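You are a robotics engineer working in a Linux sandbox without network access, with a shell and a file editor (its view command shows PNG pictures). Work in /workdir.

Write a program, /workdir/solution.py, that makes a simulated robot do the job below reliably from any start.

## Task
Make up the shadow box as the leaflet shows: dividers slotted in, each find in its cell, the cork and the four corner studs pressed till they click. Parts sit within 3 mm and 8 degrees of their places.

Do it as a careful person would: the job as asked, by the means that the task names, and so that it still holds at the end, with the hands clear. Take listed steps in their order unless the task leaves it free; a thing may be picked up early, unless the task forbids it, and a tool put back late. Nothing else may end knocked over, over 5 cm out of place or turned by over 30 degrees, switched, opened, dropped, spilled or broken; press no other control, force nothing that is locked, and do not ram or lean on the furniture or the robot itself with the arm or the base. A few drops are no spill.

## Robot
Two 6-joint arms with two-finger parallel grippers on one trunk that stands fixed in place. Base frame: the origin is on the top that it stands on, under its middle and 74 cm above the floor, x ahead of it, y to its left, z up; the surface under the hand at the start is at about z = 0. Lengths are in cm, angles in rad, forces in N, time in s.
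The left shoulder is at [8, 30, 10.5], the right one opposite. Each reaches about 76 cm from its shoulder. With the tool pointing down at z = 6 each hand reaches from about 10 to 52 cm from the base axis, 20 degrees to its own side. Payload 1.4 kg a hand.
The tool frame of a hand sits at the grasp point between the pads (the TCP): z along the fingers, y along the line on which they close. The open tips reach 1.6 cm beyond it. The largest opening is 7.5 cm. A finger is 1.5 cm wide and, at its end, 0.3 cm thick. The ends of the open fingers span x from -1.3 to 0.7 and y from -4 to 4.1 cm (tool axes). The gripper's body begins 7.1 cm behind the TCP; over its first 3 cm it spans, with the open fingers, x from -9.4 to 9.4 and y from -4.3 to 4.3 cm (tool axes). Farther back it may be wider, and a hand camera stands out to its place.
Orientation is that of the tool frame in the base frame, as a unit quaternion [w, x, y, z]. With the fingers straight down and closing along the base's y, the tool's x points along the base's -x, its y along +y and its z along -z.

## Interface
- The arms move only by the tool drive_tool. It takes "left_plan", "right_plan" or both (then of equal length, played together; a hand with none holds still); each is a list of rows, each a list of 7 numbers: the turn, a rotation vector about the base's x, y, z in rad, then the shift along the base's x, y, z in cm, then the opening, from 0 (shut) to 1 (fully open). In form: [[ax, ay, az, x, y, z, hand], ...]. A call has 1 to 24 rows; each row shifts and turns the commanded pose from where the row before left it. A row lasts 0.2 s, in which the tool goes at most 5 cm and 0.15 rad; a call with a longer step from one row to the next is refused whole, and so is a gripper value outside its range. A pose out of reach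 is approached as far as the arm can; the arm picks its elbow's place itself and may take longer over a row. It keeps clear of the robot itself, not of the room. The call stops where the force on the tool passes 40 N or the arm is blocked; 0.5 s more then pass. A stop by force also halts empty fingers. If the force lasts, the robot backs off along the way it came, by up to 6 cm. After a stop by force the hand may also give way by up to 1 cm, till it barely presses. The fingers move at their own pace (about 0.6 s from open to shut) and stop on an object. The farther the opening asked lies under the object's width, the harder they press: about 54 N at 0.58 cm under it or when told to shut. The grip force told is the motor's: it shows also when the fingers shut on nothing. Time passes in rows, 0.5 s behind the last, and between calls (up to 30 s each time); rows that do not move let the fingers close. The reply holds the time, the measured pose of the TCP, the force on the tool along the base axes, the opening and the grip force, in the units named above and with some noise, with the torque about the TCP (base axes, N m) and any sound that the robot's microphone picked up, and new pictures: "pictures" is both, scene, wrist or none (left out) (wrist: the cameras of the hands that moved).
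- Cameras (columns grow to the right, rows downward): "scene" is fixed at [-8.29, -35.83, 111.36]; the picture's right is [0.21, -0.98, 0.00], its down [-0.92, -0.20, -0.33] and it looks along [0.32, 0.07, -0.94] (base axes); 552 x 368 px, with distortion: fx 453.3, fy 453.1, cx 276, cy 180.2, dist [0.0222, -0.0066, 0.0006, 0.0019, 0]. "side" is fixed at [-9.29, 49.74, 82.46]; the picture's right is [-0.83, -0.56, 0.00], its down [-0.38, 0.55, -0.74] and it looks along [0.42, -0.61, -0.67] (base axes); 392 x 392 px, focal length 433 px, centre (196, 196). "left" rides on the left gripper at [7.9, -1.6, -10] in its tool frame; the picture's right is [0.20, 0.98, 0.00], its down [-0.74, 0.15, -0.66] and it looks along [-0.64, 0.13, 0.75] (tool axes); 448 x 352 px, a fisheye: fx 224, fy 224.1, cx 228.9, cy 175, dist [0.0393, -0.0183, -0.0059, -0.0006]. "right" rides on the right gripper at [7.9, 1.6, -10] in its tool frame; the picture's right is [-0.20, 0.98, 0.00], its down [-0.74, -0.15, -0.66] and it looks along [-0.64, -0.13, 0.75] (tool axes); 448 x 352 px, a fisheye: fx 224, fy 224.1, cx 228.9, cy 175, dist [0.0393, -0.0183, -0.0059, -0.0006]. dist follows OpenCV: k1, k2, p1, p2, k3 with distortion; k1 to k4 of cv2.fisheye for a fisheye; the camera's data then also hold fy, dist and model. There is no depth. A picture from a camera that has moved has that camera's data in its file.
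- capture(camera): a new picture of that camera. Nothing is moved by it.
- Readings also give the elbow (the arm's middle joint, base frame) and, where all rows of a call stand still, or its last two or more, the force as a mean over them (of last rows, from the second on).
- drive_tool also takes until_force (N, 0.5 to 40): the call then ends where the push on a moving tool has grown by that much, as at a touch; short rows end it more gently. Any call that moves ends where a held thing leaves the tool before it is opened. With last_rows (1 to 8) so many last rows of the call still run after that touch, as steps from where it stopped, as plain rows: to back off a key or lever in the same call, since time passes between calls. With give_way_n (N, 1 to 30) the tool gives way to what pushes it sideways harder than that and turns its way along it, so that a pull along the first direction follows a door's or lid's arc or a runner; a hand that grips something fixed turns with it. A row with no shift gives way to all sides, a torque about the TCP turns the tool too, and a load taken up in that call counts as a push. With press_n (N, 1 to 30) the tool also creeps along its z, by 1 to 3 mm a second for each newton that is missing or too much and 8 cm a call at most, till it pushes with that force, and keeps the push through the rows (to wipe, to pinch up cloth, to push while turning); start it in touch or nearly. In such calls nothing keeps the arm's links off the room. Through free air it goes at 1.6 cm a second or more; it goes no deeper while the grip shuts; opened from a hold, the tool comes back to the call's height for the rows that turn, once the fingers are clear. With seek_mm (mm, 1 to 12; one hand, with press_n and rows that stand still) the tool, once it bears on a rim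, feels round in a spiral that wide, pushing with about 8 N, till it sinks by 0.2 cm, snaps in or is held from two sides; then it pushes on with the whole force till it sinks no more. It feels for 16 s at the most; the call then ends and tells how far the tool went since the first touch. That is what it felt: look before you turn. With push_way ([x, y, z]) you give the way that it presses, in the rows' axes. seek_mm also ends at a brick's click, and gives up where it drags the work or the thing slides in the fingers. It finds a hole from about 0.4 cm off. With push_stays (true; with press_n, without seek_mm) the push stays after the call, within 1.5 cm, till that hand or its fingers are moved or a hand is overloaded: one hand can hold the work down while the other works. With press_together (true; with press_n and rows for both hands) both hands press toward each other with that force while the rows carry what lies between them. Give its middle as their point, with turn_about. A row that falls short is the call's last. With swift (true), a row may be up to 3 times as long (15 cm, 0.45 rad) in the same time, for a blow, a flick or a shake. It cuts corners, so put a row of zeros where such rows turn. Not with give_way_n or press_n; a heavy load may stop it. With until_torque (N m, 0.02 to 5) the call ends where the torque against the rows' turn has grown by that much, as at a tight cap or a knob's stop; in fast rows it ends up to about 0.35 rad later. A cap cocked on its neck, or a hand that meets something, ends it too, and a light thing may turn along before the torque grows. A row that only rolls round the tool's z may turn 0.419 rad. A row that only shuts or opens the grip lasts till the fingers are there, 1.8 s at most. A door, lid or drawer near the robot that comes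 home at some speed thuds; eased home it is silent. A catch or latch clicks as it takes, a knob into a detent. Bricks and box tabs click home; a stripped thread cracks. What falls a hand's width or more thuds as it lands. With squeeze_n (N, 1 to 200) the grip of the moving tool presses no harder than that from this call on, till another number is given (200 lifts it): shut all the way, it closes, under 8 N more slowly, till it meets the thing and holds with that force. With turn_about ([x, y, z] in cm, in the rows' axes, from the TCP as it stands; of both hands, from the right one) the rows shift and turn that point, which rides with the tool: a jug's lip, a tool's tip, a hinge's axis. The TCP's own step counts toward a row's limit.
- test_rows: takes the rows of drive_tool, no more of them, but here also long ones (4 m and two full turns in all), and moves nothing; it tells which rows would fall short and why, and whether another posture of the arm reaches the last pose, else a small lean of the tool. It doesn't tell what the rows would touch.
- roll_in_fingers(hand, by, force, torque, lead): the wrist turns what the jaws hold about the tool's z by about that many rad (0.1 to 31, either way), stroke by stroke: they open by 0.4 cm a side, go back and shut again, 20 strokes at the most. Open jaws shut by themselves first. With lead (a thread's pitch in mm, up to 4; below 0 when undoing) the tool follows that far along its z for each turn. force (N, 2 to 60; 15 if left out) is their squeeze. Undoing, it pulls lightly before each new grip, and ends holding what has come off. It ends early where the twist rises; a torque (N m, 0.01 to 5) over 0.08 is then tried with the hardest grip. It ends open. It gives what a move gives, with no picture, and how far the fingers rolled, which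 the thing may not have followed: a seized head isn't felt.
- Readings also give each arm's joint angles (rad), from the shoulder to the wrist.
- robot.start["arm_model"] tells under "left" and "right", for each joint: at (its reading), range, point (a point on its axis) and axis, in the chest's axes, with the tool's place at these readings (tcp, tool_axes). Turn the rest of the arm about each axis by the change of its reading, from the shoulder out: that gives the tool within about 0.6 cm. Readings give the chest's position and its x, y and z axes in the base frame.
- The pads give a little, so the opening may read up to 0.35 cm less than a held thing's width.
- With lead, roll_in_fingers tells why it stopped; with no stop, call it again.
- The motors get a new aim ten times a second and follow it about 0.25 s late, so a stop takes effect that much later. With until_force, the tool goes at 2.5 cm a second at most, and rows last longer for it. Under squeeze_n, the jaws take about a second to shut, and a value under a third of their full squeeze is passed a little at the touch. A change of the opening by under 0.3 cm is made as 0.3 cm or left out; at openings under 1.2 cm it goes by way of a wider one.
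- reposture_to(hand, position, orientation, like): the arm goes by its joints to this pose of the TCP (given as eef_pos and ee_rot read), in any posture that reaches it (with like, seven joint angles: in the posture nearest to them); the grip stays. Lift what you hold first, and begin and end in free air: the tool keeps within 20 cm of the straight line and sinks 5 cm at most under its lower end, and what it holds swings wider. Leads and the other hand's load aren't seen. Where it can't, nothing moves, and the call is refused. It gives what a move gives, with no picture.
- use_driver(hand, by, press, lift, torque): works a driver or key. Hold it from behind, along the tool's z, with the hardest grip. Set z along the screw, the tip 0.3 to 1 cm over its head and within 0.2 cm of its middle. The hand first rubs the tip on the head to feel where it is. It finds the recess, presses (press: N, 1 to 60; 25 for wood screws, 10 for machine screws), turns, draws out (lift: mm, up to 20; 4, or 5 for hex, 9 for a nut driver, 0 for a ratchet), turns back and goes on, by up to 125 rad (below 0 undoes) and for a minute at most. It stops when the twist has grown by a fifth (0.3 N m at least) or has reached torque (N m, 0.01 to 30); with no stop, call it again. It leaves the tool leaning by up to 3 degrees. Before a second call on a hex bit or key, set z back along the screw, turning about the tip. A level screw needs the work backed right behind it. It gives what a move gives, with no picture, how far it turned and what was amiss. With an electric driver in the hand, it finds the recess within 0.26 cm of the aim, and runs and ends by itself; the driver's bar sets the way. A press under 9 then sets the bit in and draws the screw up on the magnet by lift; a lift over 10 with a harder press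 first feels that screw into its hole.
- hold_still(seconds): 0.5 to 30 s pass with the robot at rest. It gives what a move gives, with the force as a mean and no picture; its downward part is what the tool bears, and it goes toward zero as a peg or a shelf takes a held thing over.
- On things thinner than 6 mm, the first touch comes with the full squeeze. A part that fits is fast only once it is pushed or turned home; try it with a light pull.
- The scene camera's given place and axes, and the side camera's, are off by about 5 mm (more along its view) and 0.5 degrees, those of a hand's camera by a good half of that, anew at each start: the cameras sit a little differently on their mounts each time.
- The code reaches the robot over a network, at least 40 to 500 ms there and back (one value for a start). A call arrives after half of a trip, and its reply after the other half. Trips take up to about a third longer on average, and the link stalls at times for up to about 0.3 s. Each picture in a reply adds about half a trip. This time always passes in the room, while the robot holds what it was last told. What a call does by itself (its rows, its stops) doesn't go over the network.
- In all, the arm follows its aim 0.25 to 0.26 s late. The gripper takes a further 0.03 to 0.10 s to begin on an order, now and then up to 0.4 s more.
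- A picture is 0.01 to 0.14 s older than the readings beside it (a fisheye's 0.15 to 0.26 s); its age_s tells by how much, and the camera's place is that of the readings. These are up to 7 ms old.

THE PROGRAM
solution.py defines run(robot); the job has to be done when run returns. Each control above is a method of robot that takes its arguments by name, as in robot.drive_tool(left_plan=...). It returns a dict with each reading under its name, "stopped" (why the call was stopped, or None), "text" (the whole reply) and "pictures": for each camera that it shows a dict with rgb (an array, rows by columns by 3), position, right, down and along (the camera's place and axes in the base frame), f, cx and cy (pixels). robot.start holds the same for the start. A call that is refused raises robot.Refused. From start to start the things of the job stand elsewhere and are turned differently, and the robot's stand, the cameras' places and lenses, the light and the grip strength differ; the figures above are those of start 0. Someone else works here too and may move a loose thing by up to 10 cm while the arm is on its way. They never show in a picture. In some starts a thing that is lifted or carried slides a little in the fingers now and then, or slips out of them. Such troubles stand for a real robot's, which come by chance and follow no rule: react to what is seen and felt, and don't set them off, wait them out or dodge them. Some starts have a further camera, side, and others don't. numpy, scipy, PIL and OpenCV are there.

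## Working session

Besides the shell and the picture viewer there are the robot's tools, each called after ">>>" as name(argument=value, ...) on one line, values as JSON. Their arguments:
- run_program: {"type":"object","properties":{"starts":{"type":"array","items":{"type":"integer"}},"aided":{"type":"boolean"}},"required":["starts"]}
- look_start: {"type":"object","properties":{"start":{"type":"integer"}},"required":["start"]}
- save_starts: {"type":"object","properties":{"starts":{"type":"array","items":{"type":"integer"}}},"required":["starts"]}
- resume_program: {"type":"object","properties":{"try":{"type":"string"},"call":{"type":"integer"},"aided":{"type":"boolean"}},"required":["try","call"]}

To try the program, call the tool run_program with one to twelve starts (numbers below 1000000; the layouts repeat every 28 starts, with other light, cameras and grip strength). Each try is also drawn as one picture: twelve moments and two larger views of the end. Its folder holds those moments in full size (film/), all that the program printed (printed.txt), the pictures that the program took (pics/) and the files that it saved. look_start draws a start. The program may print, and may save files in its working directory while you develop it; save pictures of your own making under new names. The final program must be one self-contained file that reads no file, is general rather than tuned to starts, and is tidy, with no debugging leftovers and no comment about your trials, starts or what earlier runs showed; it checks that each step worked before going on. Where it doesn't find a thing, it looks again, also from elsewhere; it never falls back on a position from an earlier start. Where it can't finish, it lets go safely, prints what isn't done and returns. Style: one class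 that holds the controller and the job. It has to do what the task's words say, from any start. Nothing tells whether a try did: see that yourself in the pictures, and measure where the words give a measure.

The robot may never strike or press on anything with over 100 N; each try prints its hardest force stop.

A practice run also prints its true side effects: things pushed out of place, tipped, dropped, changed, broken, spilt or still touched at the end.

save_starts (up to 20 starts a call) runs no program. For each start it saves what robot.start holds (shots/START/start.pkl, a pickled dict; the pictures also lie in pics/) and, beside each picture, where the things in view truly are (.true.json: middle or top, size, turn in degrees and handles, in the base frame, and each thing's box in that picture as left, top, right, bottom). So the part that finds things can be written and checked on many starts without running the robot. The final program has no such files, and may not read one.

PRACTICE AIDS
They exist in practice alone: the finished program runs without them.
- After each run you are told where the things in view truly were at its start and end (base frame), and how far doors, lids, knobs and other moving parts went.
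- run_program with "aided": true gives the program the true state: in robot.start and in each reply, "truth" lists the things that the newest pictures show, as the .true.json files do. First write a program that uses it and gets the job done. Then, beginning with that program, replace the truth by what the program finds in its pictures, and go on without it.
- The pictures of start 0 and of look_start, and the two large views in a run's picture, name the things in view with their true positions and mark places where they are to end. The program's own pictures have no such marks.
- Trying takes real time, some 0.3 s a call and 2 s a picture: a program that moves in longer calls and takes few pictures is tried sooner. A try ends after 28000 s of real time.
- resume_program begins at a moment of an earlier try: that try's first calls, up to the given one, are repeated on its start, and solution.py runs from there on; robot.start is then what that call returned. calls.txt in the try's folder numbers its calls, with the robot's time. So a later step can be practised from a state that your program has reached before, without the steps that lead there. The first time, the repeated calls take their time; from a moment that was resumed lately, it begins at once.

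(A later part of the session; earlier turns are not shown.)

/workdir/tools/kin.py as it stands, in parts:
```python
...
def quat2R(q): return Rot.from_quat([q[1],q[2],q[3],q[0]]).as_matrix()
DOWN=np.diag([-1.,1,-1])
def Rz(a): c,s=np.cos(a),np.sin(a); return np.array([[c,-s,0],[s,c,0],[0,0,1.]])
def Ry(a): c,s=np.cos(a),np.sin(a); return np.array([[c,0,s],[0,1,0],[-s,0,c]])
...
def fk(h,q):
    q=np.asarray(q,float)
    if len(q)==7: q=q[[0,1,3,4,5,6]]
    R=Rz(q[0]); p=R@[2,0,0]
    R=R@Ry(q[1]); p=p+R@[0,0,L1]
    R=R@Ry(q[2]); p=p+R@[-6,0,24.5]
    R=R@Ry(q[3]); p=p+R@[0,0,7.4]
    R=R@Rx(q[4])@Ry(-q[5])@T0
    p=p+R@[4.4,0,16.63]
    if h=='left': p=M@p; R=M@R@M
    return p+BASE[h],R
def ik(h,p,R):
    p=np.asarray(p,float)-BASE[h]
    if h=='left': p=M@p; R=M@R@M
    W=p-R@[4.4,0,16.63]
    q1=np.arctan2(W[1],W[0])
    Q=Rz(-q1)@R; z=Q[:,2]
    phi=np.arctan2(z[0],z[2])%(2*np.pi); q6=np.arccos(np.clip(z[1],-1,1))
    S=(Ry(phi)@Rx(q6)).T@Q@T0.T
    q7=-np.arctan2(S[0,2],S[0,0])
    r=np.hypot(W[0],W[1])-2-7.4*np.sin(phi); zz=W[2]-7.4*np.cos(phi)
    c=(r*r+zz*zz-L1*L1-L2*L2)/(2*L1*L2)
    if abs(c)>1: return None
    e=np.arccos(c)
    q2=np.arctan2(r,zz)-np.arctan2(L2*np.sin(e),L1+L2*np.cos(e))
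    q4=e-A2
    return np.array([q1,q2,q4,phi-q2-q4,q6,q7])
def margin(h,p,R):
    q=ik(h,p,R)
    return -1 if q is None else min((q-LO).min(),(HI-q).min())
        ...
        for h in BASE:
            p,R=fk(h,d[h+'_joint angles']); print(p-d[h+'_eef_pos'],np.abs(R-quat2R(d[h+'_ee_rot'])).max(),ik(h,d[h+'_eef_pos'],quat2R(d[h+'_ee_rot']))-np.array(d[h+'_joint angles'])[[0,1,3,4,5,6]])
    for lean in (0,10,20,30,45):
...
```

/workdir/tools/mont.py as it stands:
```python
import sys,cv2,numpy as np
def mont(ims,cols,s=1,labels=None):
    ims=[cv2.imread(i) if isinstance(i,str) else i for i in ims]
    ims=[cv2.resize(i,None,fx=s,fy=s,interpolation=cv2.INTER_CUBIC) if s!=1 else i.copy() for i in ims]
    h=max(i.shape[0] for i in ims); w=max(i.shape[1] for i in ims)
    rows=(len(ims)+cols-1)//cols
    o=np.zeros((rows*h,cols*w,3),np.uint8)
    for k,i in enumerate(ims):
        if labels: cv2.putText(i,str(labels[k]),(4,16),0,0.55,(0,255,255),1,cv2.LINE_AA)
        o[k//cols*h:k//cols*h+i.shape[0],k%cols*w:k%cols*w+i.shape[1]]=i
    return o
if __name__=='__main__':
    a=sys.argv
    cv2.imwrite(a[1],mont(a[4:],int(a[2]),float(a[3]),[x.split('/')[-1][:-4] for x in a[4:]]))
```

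```bash
cd /workdir; sed -i 's/Ry(-q\[5\])/Ry(q[5])/; s/q7=-np.arctan2/q7=np.arctan2/' tools/kin.py; python3 tools/kin.py | head -8
cat > tools/base.py <<'E'
import numpy as np, cv2, os, sys, time, pickle
from kin import *
np.set_printoptions(precision=2,suppress=True,linewidth=170)
class X:
    def __init__(s,robot):
        s.r=robot; s.last=robot.start; s.n=0; s.log=[]
        s.cmd={h:[np.array(robot.start[h+'_eef_pos'],float),quat2R(robot.start[h+'_ee_rot'])] for h in('left','right')}
        s.op={h:min(1.,robot.start[h+'_opening']/7.5) for h in ('left','right')}
    def pose(s,h): return np.array(s.last[h+'_eef_pos'],float),quat2R(s.last[h+'_ee_rot'])
    def rows(s,h,poses):
        p0,R0=s.cmd[h]; rows=[]
        for p,R in poses:
            rows.append([*map(float,Rot.from_matrix(R@R0.T).as_rotvec()),*map(float,p-p0),s.op[h]]); p0,R0=p,R
        return rows
    def report(s,h):
        p,R=s.cmd[h]; q,Q=s.pose(h)
        extra=[l for l in s.last['text'].split('\n') if not any(l.startswith(k) for k in('time','left_','right_','chest','left joints allow','right joints allow'))]
        print(h[0],'t',s.last['time'],'cmd',p,'err',(q-p),np.degrees(Rot.from_matrix(Q@R.T).as_rotvec()),'F',s.last[h+'_force'],'op',s.last[h+'_opening'],s.last[h+'_finger_force'],s.last['stopped'] or '',*extra)
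    def go(s,h,p,R=None,op=None,step=3.,extra=0,joint=False,**kw):
        p0,R0=s.cmd[h]
        if R is None: R=R0
        if op is not None: s.op[h]=op
        p=np.array(p,float)
        assert margin(h,p,R)>0.01,(p,ik(h,p,R))
        rv=Rot.from_matrix(R@R0.T).as_rotvec()
        n=max(1,int(np.ceil(max(np.linalg.norm(p-p0)/step,np.linalg.norm(rv)/0.14))))
        if joint:
            q0,q1=ik(h,p0,R0),ik(h,p,R)
            while True:
                poses=[fk(h,q0+(q1-q0)*k/n) for k in range(1,n+1)]
                r=np.array(s.rows(h,poses))
                if np.linalg.norm(r[:,:3],axis=1).max()<0.145 and np.linalg.norm(r[:,3:6],axis=1).max()<step*1.2: break
                n+=1
        else: poses=[(p0+(p-p0)*k/n,Rot.from_rotvec(rv*k/n).as_matrix()@R0) for k in range(1,n+1)]
        rows=s.rows(h,poses)+[[0,0,0,0,0,0,s.op[h]]]*extra
        while rows:
            s.last=s.r.drive_tool(**{h+'_plan':rows[:24]},**kw); rows=rows[24:]
        s.cmd[h]=[p,R]
        s.report(h)
        return s.last
    def snap(s,c,name=None):
        r=s.r.capture(camera=c)
        s.n+=1
        d={k:v for k,v in s.last.items() if k not in('pictures','truth')}
        d.update(pic=r['pictures'][c],truth=r.get('truth'),cmd=dict(s.cmd),cam=c)
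        pickle.dump(d,open(f'{name or "%03d"%s.n}_{c}.pkl','wb'))
        return r
def tool(lean=0,yaw=0,roll=0):
    return Rz(np.radians(yaw))@Ry(-np.radians(lean))@Rz(np.radians(roll))@DOWN
E
cat > solution.py <<'E'
import sys; sys.path.insert(0,'/workdir/tools')
from base import *
def run(robot):
    x=X(robot)
    h='right'
    def v(p,R,**k): x.go(h,p,R,joint=True,extra=2,**k); x.snap(h)
    x.go(h,[35,-25,22],tool(30),joint=True)
    v([42,-10,22],tool(35,10))
    v([48,-10,15],tool(30,10))
    v([48,6,15],tool(30,25))
    v([54,-10,24],tool(40,10))
    v([53,-2,24],tool(45,20))
    v([50,10,24],tool(45,30))
    v([57,-10,31],tool(55,10))
    v([55,4,31],tool(55,25))
    v([35,0,20],tool(30,0))
    v([37,0,14],tool(20,0))
    v([36,-7,9],tool(25,0))
    v([36,6,9],tool(25,0))
    v([28,0,12],tool(0,0))
    v([28,0,12],tool(0,80))
    v([28,0,12],tool(0,-40))
    v([28,0,7],tool(0,0))
    print('small steps')
    p=np.array([28,0,7.])
    for ax in range(3):
        for d in (.1,.1,.1,.1,.1,.1,-.1,-.1,-.1,-.1,-.1,-.1):
            p[ax]+=d; x.go(h,p,None)
    x.snap('scene')
E
```

```text
[ 0.028 -0.02   0.045] 0.001566049330045843 [-0.001  0.     0.002 -0.    -0.    -0.001]
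[-0.001  0.006 -0.032] 0.0014413024144841295 [ 0.    -0.001  0.    -0.     0.001  0.   ]
[-0.009 -0.004 -0.019] 0.0009537070728222793 [-0.     0.    -0.001  0.001 -0.     0.001]
[ 0.007  0.008 -0.032] 0.0005639206010604123 [-0.     0.    -0.002  0.002 -0.    -0.   ]
[-0.019  0.014 -0.016] 0.0013503610737870906 [-0.    -0.001 -0.    -0.001 -0.001 -0.   ]
[-0.004  0.016 -0.02 ] 0.001260273124660525 [ 0.001  0.001 -0.001  0.001  0.002 -0.   ]
[ 0.025 -0.007  0.003] 0.0006645317820136738 [ 0.    -0.001  0.001 -0.     0.    -0.001]
[ 0.033 -0.03   0.02 ] 0.0015661174430782604 [ 0.001  0.     0.001  0.001 -0.     0.001]
```

>>> run_program(starts=[11], aided=true)

```text
start 11: the program crashed; ended at 7 s after 5 calls; force stops 0; side effects: none; picture: runs/005_start11/film.png
truly, at the start (base frame, cm): shadow box middle [27.0, -0.9, 2.1], turned -94.0 degrees; red spool middle [29.3, -45.9, 1.4], turned -128.0 degrees; teal spool middle [16.1, -21.4, 1.4], turned 142.0 degrees; tiny bottle middle [40.6, -30.3, 1.6], turned 152.0 degrees; large cog middle [24.5, -29.1, 0.4], turned -19.0 degrees; small cog middle [13.4, -7.4, 0.4], turned -55.0 degrees; large disc bead middle [45.2, 2.1, 0.4], turned -117.0 degrees; small disc bead middle [18.9, -44.5, 0.4], turned 126.0 degrees; domino middle [5.4, -7.1, 0.5], turned 117.0 degrees; resin mask middle [31.9, -37.1, 0.5], turned -49.0 degrees; thimble middle [16.5, -36.9, 1.1], turned -19.0 degrees; long divider middle [21.5, 28.3, 1.8], turned -90.0 degrees; short divider middle [26.0, 28.3, 1.8], turned -90.0 degrees; short divider middle [30.5, 28.3, 1.8], turned -90.0 degrees; short divider middle [35.0, 28.3, 1.8], turned -90.0 degrees; cork middle [16.8, -28.3, 0.7], turned 85.0 degrees
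truly, at the end (base frame, cm): shadow box middle [27.0, -0.9, 2.1], turned -94.0 degrees; red spool middle [29.3, -45.9, 1.4], turned -128.0 degrees; teal spool middle [16.1, -21.4, 1.4], turned 142.0 degrees; tiny bottle middle [40.6, -30.3, 1.6], turned 152.0 degrees; large cog middle [24.5, -29.1, 0.4], turned -19.0 degrees; small cog middle [13.4, -7.4, 0.4], turned -55.0 degrees; large disc bead middle [45.2, 2.1, 0.4], turned -117.0 degrees; small disc bead middle [18.9, -44.5, 0.4], turned 126.0 degrees; domino middle [5.4, -7.1, 0.5], turned 117.0 degrees; resin mask middle [31.9, -37.1, 0.5], turned -49.0 degrees; thimble middle [16.5, -36.9, 1.1], turned -19.0 degrees; long divider middle [21.5, 28.3, 1.8], turned -90.0 degrees; short divider middle [26.0, 28.3, 1.8], turned -90.0 degrees; short divider middle [30.5, 28.3, 1.8], turned -90.0 degrees; short divider middle [35.0, 28.3, 1.8], turned -90.0 degrees; corner stud middle [37.4, -17.8, 0.5], turned -103.0 degrees
r t 1.5 cmd [ 35. -25.  22.] err [ 0.01 -0.17  0.2 ] [0.02 0.34 0.36] F [2.4, -0.6, 1.3] op 7.51 0.1 
r t 3.9 cmd [ 42. -10.  22.] err [-0.11 -0.13  0.09] [-0.09  0.05  0.2 ] F [-2.7, -3.4, -2.9] op 7.51 0.0 
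r t 6.4 cmd [ 48. -10.  15.] err [-0.2  -0.07  0.05] [-0.07 -0.14  0.07] F [-4.9, -2.3, -1.3] op 7.51 0.1 
Traceback (most recent call last):
  File "solution.py", line 10, in run
    v([48,6,15],tool(30,25))
    ~^^^^^^^^^^^^^^^^^^^^^^^
  File "solution.py", line 6, in v
    def v(p,R,**k): x.go(h,p,R,joint=True,extra=2,**k); x.snap(h)
                    ~~~~^^^^^^^^^^^^^^^^^^^^^^^^^^^^^^
  File "/workdir/tools/base.py", line 24, in go
    assert margin(h,p,R)>0.01,(p,ik(h,p,R))
           ^^^^^^^^^^^^^^^^^^
AssertionError: (array([48.,  6., 15.]), None)
```

```bash
cd /workdir; cat > solution.py <<'E'
import sys; sys.path.insert(0,'/workdir/tools')
from base import *
def run(robot):
    x=X(robot)
    h='right'
    def v(p,lean,roll=0,**k):
        yaw=np.degrees(np.arctan2(p[1]+30,p[0]-6))
        while margin(h,p,tool(lean,yaw,roll-yaw))<0.05 and lean<80: lean+=2
        print('lean',lean)
        x.go(h,p,tool(lean,yaw,roll-yaw),joint=True,extra=2,**k); x.snap(h)
    x.go(h,[35,-25,22],tool(30),joint=True)
    v([48,-10,15],30)
    v([46,4,15],30)
    v([54,-10,24],40)
    v([53,-2,24],45)
    v([50,8,24],45,20)
    v([57,-10,31],55)
    v([53,4,31],55,20)
    v([35,0,20],30)
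    v([37,0,14],20)
    v([36,-7,9],25)
    v([36,6,9],25)
    v([28,-2,12],0)
    v([28,-2,12],0,100)
    v([28,-2,12],0,-40)
    v([28,-2,7],0)
    print('small steps')
    p=np.array([28,-2,7.])
    for ax in range(3):
        for d in (.1,.1,.1,.1,.1,.1,-.1,-.1,-.1,-.1,-.1,-.1):
            p[ax]+=d; x.go(h,p,None)
    x.snap('scene')
E
```

```text
(no output)
```

>>> run_program(starts=[11], aided=true)

```text
start 11: the program ran to its end; ended at 84 s after 68 calls; force stops 0; side effects: none; picture: runs/006_start11/film.png
truly, at the start (base frame, cm): shadow box middle [27.0, -0.9, 2.1], turned -94.0 degrees; red spool middle [29.3, -45.9, 1.4], turned -128.0 degrees; teal spool middle [16.1, -21.4, 1.4], turned 142.0 degrees; tiny bottle middle [40.6, -30.3, 1.6], turned 152.0 degrees; large cog middle [24.5, -29.1, 0.4], turned -19.0 degrees; small cog middle [13.4, -7.4, 0.4], turned -55.0 degrees; large disc bead middle [45.2, 2.1, 0.4], turned -117.0 degrees; small disc bead middle [18.9, -44.5, 0.4], turned 126.0 degrees; domino middle [5.4, -7.1, 0.5], turned 117.0 degrees; resin mask middle [31.9, -37.1, 0.5], turned -49.0 degrees; thimble middle [16.5, -36.9, 1.1], turned -19.0 degrees; long divider middle [21.5, 28.3, 1.8], turned -90.0 degrees; short divider middle [26.0, 28.3, 1.8], turned -90.0 degrees; short divider middle [30.5, 28.3, 1.8], turned -90.0 degrees; short divider middle [35.0, 28.3, 1.8], turned -90.0 degrees; cork middle [16.8, -28.3, 0.7], turned 85.0 degrees
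truly, at the end (base frame, cm): shadow box middle [27.0, -0.9, 2.1], turned -94.0 degrees; red spool middle [29.3, -45.9, 1.4], turned -128.0 degrees; teal spool middle [16.1, -21.4, 1.4], turned 142.0 degrees; tiny bottle middle [40.6, -30.3, 1.6], turned 152.0 degrees; large cog middle [24.5, -29.1, 0.4], turned -19.0 degrees; small cog middle [13.4, -7.4, 0.4], turned -55.0 degrees; large disc bead middle [45.2, 2.1, 0.4], turned -117.0 degrees; small disc bead middle [18.9, -44.5, 0.4], turned 126.0 degrees; domino middle [5.4, -7.1, 0.5], turned 117.0 degrees; resin mask middle [31.9, -37.1, 0.5], turned -49.0 degrees; thimble middle [16.5, -36.9, 1.1], turned -19.0 degrees; long divider middle [21.5, 28.3, 1.8], turned -90.0 degrees; short divider middle [26.0, 28.3, 1.8], turned -90.0 degrees; short divider middle [30.5, 28.3, 1.8], turned -90.0 degrees; short divider middle [35.0, 28.3, 1.8], turned -90.0 degrees; cork middle [16.8, -28.3, 0.7], turned 85.0 degrees
.02] [-0.34  0.23 -0.11] F [1.1, 1.5, 0.2] op 7.51 0.1 
r t 60.6 cmd [28.  -1.8  7. ] err [ 0.01 -0.16 -0.01] [-0.34  0.23 -0.11] F [0.7, 0.4, -0.1] op 7.51 0.1 
r t 61.7 cmd [28.  -1.7  7. ] err [-0.01 -0.25 -0.01] [-0.34  0.23 -0.11] F [0.6, -0.5, 0.1] op 7.51 0.1 
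r t 62.7 cmd [28.  -1.6  7. ] err [-0.02 -0.26  0.01] [-0.34  0.23 -0.11] F [-2.8, -4.2, -1.1] op 7.51 0.1 
r t 63.8 cmd [28.  -1.5  7. ] err [-0.01 -0.2   0.07] [-0.23  0.   -0.11] F [-2.2, -3.6, -1.1] op 7.51 0.1 
r t 64.8 cmd [28.  -1.4  7. ] err [-0.02 -0.17  0.15] [-0.11 -0.11  0.  ] F [-0.2, -1.4, 0.5] op 7.51 0.0 
r t 65.8 cmd [28.  -1.5  7. ] err [-0.02 -0.07  0.15] [-0.11 -0.11  0.  ] F [0.0, -2.0, -0.3] op 7.51 0.0 
r t 66.8 cmd [28.  -1.6  7. ] err [ 0.02 -0.01  0.12] [ 0.   -0.11 -0.11] F [0.0, 1.5, 1.3] op 7.51 0.1 
r t 67.8 cmd [28.  -1.7  7. ] err [-0.02  0.04  0.08] [-0.11  0.   -0.11] F [1.2, -0.6, 0.4] op 7.51 0.1 
r t 68.8 cmd [28.  -1.8  7. ] err [-0.01  0.03  0.05] [-0.23  0.11 -0.23] F [0.7, 1.6, 0.9] op 7.51 0.0 
r t 69.8 cmd [28.  -1.9  7. ] err [-0.11  0.   -0.07] [-0.46  0.23 -0.23] F [1.4, 1.2, 0.2] op 7.51 0.1 
r t 70.9 cmd [28. -2.  7.] err [-0.08  0.06 -0.08] [-0.46  0.23 -0.11] F [0.2, 0.9, -0.2] op 7.51 0.1 
r t 71.9 cmd [28.  -2.   7.1] err [-0.09  0.03 -0.1 ] [-0.46  0.23 -0.11] F [1.1, 0.6, 0.5] op 7.51 0.0 
r t 72.9 cmd [28.  -2.   7.2] err [-0.06 -0.01 -0.2 ] [-0.46  0.23 -0.11] F [-0.2, 0.9, -0.1] op 7.51 0.0 
r t 73.9 cmd [28.  -2.   7.3] err [-0.12 -0.02 -0.25] [-0.46  0.34 -0.11] F [-0.2, -0.3, -0.6] op 7.51 0.0 
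r t 74.9 cmd [28.  -2.   7.4] err [-0.13 -0.04 -0.33] [-0.46  0.34 -0.11] F [-0.8, -0.4, -1.1] op 7.51 0.2 
r t 76.0 cmd [28.  -2.   7.5] err [-0.12 -0.03 -0.4 ] [-0.46  0.34 -0.11] F [0.5, -0.9, -1.3] op 7.51 0.0 
r t 77.0 cmd [28.  -2.   7.6] err [-0.19 -0.02 -0.34] [-0.46  0.46  0.  ] F [-1.3, -0.2, -1.2] op 7.51 0.0 
r t 78.0 cmd [28.  -2.   7.5] err [-0.13 -0.03 -0.24] [-0.46  0.34 -0.11] F [-0.1, 0.4, -0.7] op 7.51 0.1 
r t 79.0 cmd [28.  -2.   7.4] err [-0.1  -0.02 -0.15] [-0.46  0.34 -0.11] F [0.0, -0.7, -0.1] op 7.51 0.0 
r t 80.0 cmd [28.  -2.   7.3] err [-0.07 -0.02 -0.04] [-0.34  0.23 -0.11] F [0.9, 0.0, -0.3] op 7.51 0.1 
r t 81.0 cmd [28.  -2.   7.2] err [-0.04  0.05  0.03] [-0.34  0.11 -0.11] F [1.8, 1.7, 0.2] op 7.51 0.1 
r t 82.1 cmd [28.  -2.   7.1] err [-0.15 -0.02 -0.09] [-0.46  0.34  0.  ] F [-2.3, -2.7, -0.5] op 7.51 0.2 
r t 83.1 cmd [28. -2.  7.] err [-0.02  0.    0.01] [-0.34  0.11 -0.11] F [0.9, 1.0, 0.6] op 7.51 0.1
```

```bash
cd /workdir; head -48 runs/006_start11/printed.txt; P=runs/006_start11/pics; ls $P/*right.png | wc -l; python3 - <<'E'
import sys,glob; sys.path.insert(0,'tools')
from mont import *
f=sorted(glob.glob('runs/006_start11/pics/*right.png'))[1:]
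ims=[cv2.rotate(cv2.imread(x),cv2.ROTATE_180) for x in f]
cv2.imwrite('v/a.png',mont(ims[:7],3,1.4,[x[-13:-10] for x in f]))
cv2.imwrite('v/b.png',mont(ims[7:],3,1.4,[x[-13:-10] for x in f[7:]]))
E
```

```text
r t 1.5 cmd [ 35. -25.  22.] err [ 0.07 -0.18  0.24] [0.02 0.34 0.36] F [2.0, -0.4, 1.2] op 7.51 0.1 
lean 30
r t 4.3 cmd [ 48. -10.  15.] err [-0.13 -0.33  0.06] [-0.47 -0.26 -0.14] F [-1.4, -1.7, -0.5] op 7.51 0.0 
lean 30
r t 7.0 cmd [46.  4. 15.] err [ 0.13 -0.04  0.13] [ 0.12 -0.48  0.18] F [-6.4, -4.7, -2.9] op 7.51 0.1 
lean 40
r t 10.1 cmd [ 54. -10.  24.] err [0.03 0.17 0.14] [ 0.12  0.01 -0.2 ] F [-2.4, -1.0, -1.8] op 7.51 0.1 
lean 45
r t 12.3 cmd [53. -2. 24.] err [ 0.   -0.19 -0.13] [-0.58  0.1  -0.06] F [2.2, 1.0, 1.1] op 7.51 0.0 
lean 51
r t 14.8 cmd [50.  8. 24.] err [ 0.03  0.   -0.06] [ 0.31  0.34 -0.15] F [-2.0, -1.0, -2.3] op 7.51 0.1 
lean 57
r t 17.9 cmd [ 57. -10.  31.] err [ 0.1  -0.07 -0.49] [-0.3   0.26  0.03] F [1.7, 0.1, 0.9] op 7.51 0.0 
lean 61
r t 20.5 cmd [53.  4. 31.] err [-0.21 -0.12  0.14] [ 0.33 -0.16  0.06] F [2.0, 1.2, 1.7] op 7.51 0.1 
lean 30
r t 23.7 cmd [35.  0. 20.] err [0.36 0.19 0.05] [-0.05 -0.54  0.24] F [3.0, 1.6, 0.8] op 7.51 0.1 
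lean 20
r t 26.0 cmd [37.  0. 14.] err [-0.18  0.11  0.24] [ 0.48 -0.05  0.17] F [-0.4, -0.9, -0.2] op 7.51 0.0 
lean 25
r t 28.3 cmd [36. -7.  9.] err [-0.18 -0.04 -0.09] [-0.18  0.23 -0.12] F [1.2, 0.6, 0.7] op 7.51 0.1 
lean 25
r t 31.0 cmd [36.  6.  9.] err [ 0.04 -0.02  0.19] [ 0.06 -0.43  0.17] F [-2.2, -1.9, 0.0] op 7.51 0.1 
lean 0
r t 33.4 cmd [28. -2. 12.] err [ 0.13 -0.05 -0.16] [-0.    0.46  0.23] F [2.3, 1.4, 0.2] op 7.51 0.1 
lean 0
r t 37.7 cmd [28. -2. 12.] err [ 0.14 -0.05  0.1 ] [ 0.09 -0.07 -0.34] F [0.0, 0.8, 1.0] op 7.51 0.0 
lean 0
r t 43.0 cmd [28. -2. 12.] err [-0.03 -0.07 -0.1 ] [-0.14  0.29  0.38] F [-0.3, 0.4, -0.7] op 7.51 0.1 
lean 0
r t 45.6 cmd [28. -2.  7.] err [ 0.01 -0.13  0.29] [-0.11 -0.11 -0.46] F [1.7, 1.7, 0.5] op 7.51 0.0 
small steps
r t 47.1 cmd [28.1 -2.   7. ] err [ 0.   -0.17  0.13] [-0.34  0.11 -0.34] F [-1.8, -2.1, -1.0] op 7.51 0.2 
r t 48.2 cmd [28.2 -2.   7. ] err [-0.06 -0.16  0.09] [-0.34  0.11 -0.34] F [-1.3, -1.9, -0.7] op 7.51 0.0 
r t 49.2 cmd [28.3 -2.   7. ] err [-0.16 -0.15  0.1 ] [-0.34  0.11 -0.34] F [-1.1, -0.5, 0.3] op 7.51 0.0 
r t 50.3 cmd [28.4 -2.   7. ] err [-0.16 -0.13  0.14] [-0.23  0.   -0.34] F [-1.5, -0.7, -0.5] op 7.51 0.1 
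r t 51.3 cmd [28.5 -2.   7. ] err [-0.08 -0.08  0.16] [-0.11 -0.11 -0.23] F [-1.1, 1.0, -0.1] op 7.51 0.0 
r t 52.4 cmd [28.6 -2.   7. ] err [-0.13 -0.02  0.12] [-0.11 -0.11 -0.23] F [-1.1, -1.1, -0.8] op 7.51 0.0 
r t 53.4 cmd [28.5 -2.   7. ] err [-0.04  0.01  0.13] [-0.11 -0.11 -0.11] F [-0.7, 0.4, -0.5] op 7.51 0.1 
r t 54.4 cmd [28.4 -2.   7. ] err [0.04 0.02 0.14] [-0.11 -0.11 -0.11] F [-1.2, 0.0, 0.0] op 7.51 0.1 
r t 55.5 cmd [28.3 -2.   7. ] err [ 0.04 -0.02  0.08] [-0.23  0.   -0.  ] F [0.4, -0.3, -0.7] op 7.51 0.0 
r t 56.4 cmd [28.2 -2.   7. ] err [ 0.04 -0.06  0.  ] [-0.34  0.23  0.  ] F [2.6, 1.4, -0.4] op 7.51 0.1 
r t 57.5 cmd [28.1 -2.   7. ] err [ 0.09 -0.04 -0.01] [-0.34  0.23 -0.11] F [-0.5, -0.8, -1.3] op 7.51 0.0 
r t 58.5 cmd [28. -2.  7.] err [ 0.08 -0.01 -0.02] [-0.34  0.23 -0.11] F [1.4, 0.7, -0.7] op 7.51 0.0 
r t 59.6 cmd [28.  -1.9  7. ] err [ 0.08 -0.11 -0.02] [-0.34  0.23 -0.11] F [1.1, 1.5, 0.2] op 7.51 0.1 
r t 60.6 cmd [28.  -1.8  7. ] err [ 0.01 -0.16 -0.01] [-0.34  0.23 -0.11] F [0.7, 0.4, -0.1] op 7.51 0.1 
r t 61.7 cmd [28.  -1.7  7. ] err [-0.01 -0.25 -0.01] [-0.34  0.23 -0.11] F [0.6, -0.5, 0.1] op 7.51 0.1 
r t 62.7 cmd [28.  -1.6  7. ] err [-0.02 -0.26  0.01] [-0.34  0.23 -0.11] F [-2.8, -4.2, -1.1] op 7.51 0.1 
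16
```

View /workdir/v/a.png

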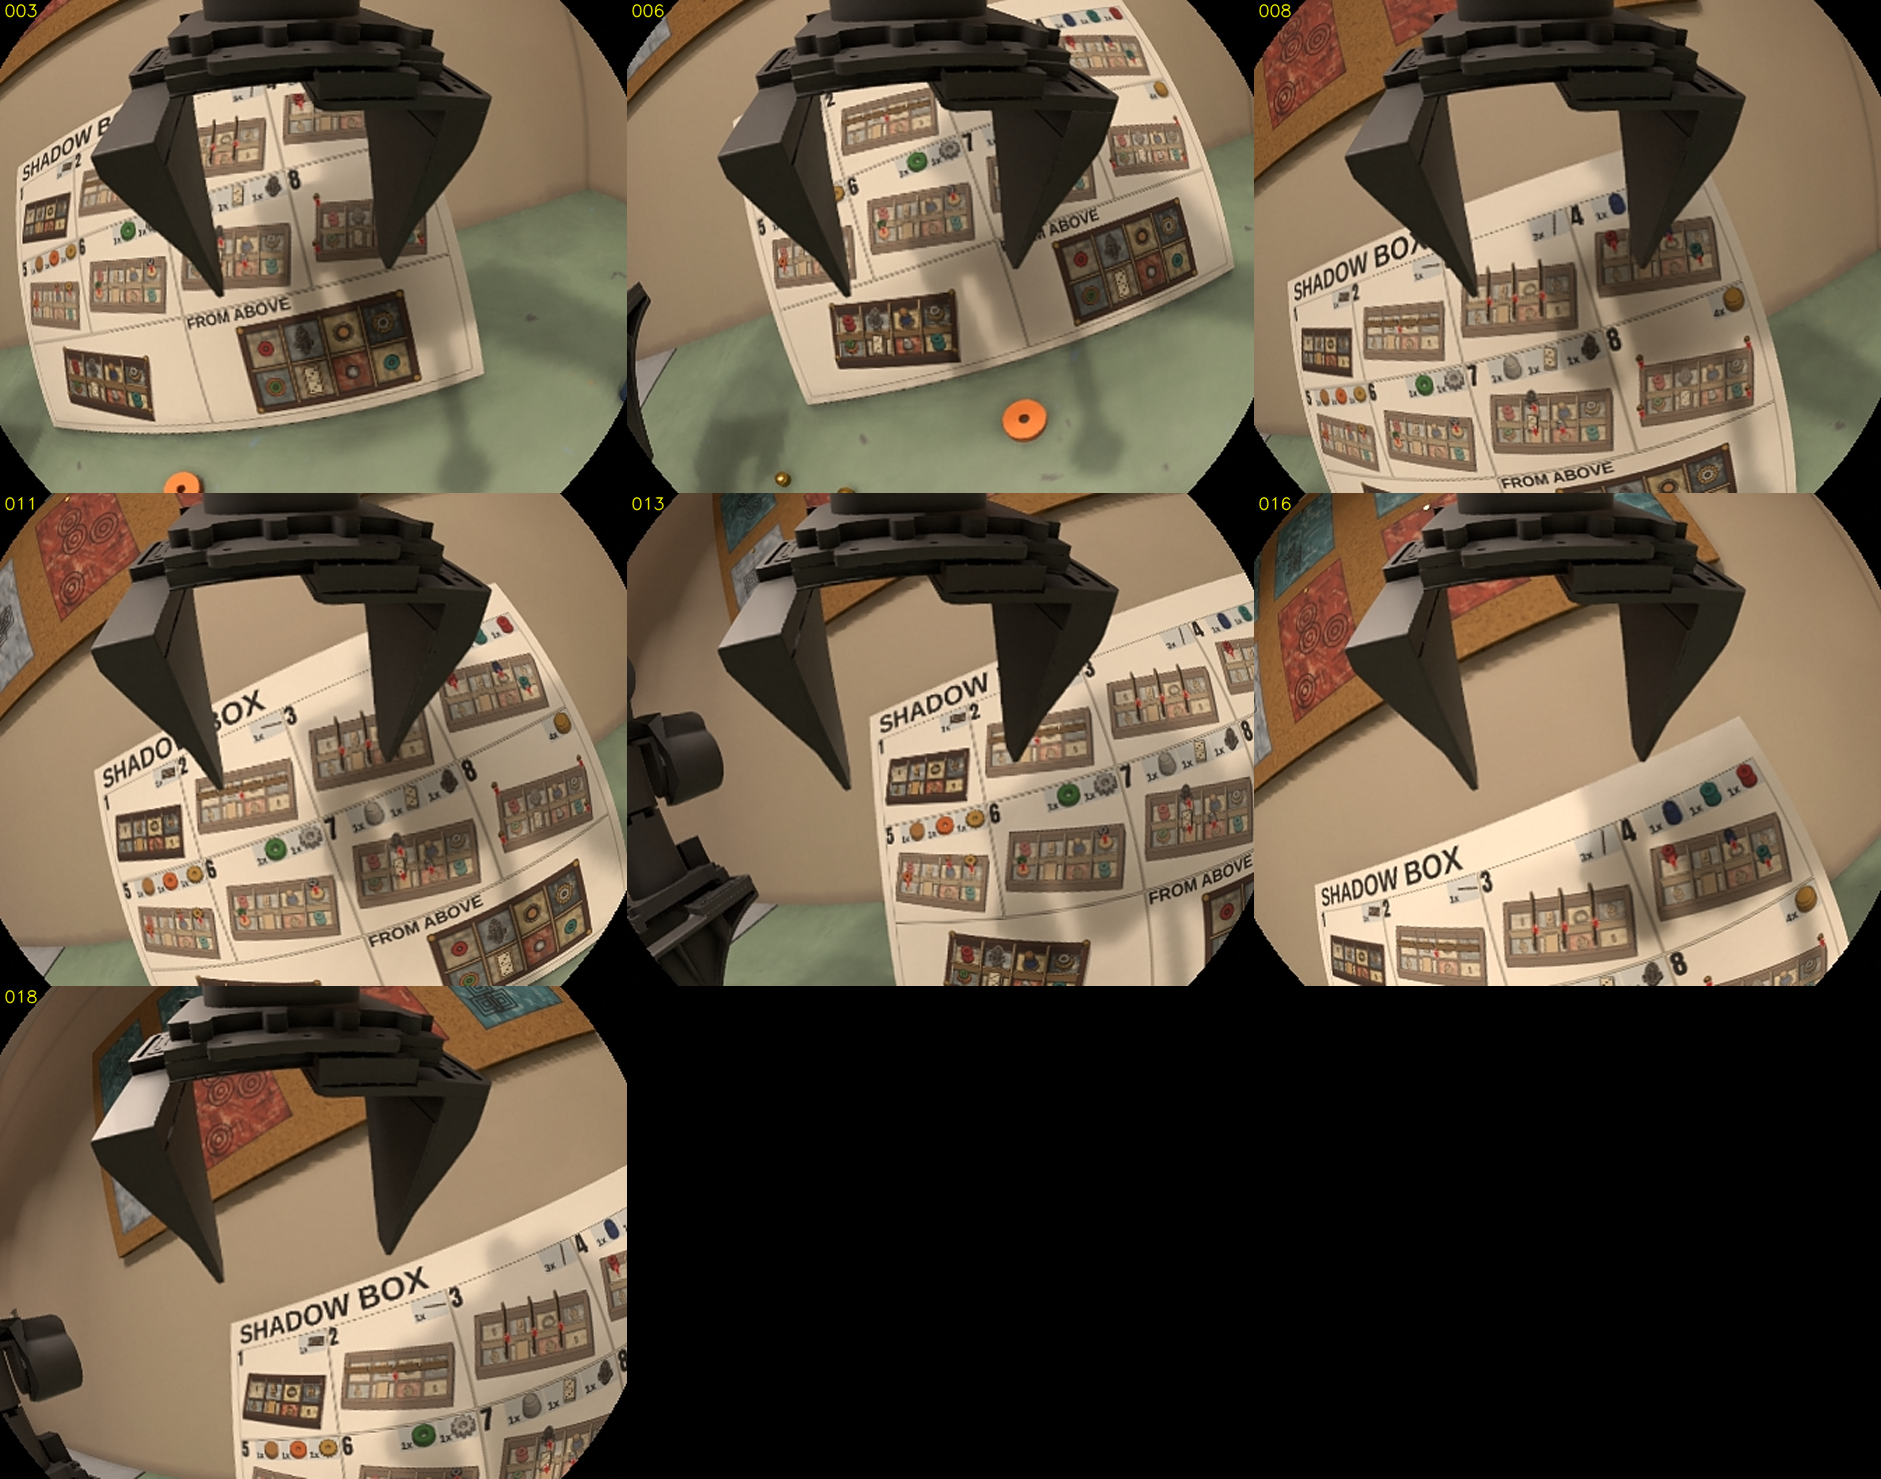

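View /workdir/v/b.png

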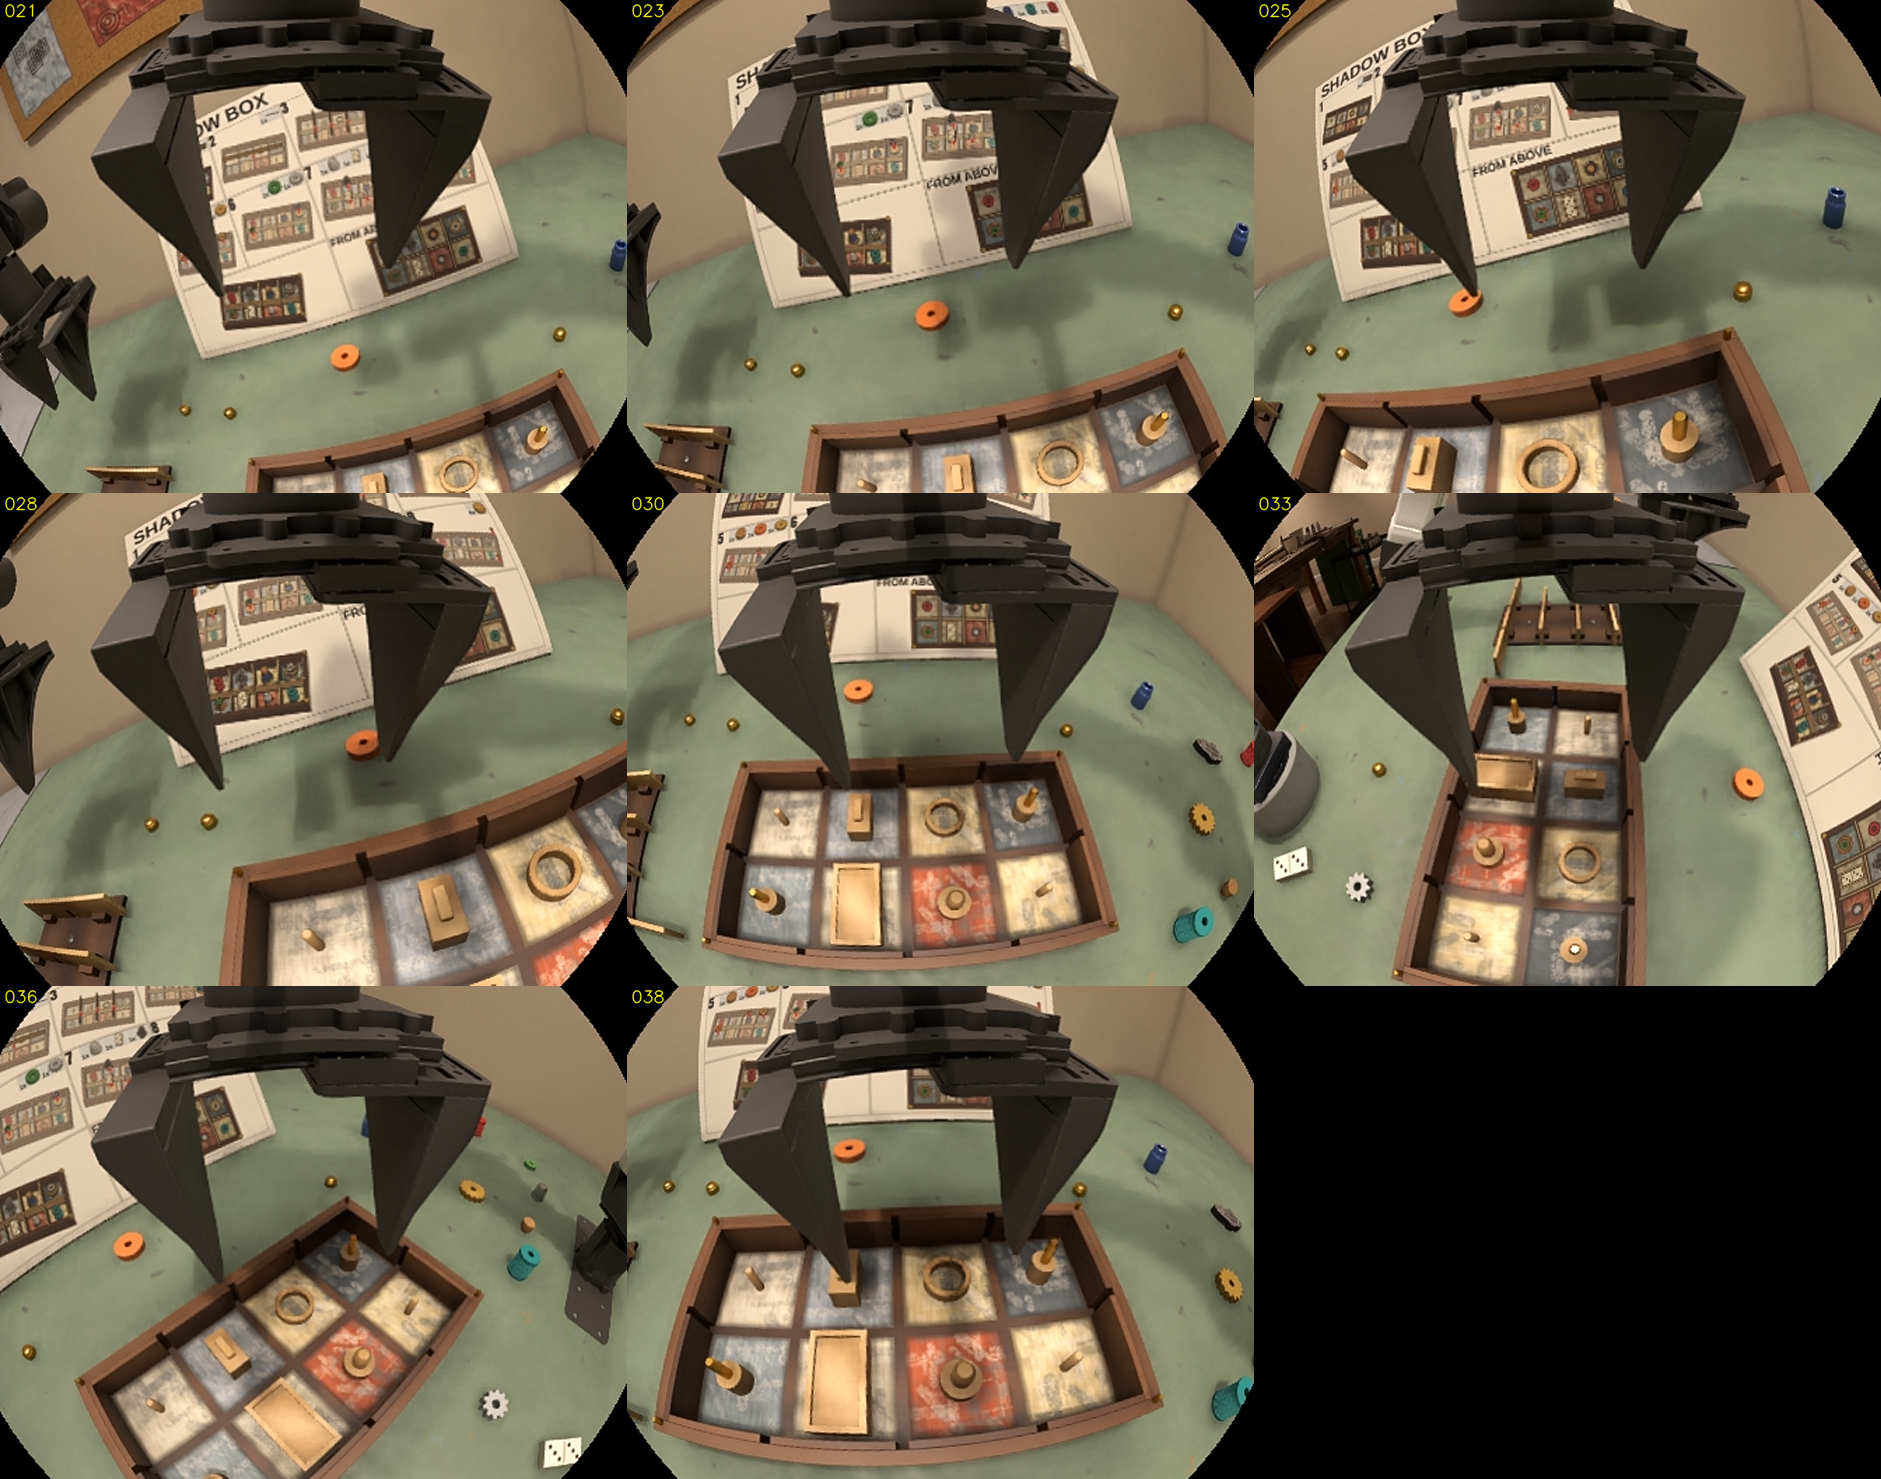

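```bash
cd /workdir; python3 - <<'E'
import sys,glob; sys.path.insert(0,'tools')
from mont import *
R=lambda n: cv2.rotate(cv2.imread(f'runs/006_start11/pics/{n}_right.png'),cv2.ROTATE_180)
a=cv2.resize(R('003')[195:305,160:310],None,fx=7,fy=7,interpolation=cv2.INTER_LANCZOS4)
cv2.imwrite('v/a.png',a)
cv2.imwrite('v/b.png',cv2.resize(R('038')[140:352,10:400],None,fx=4.5,fy=4.5,interpolation=cv2.INTER_LANCZOS4))
E
```

```text
(no output)
```

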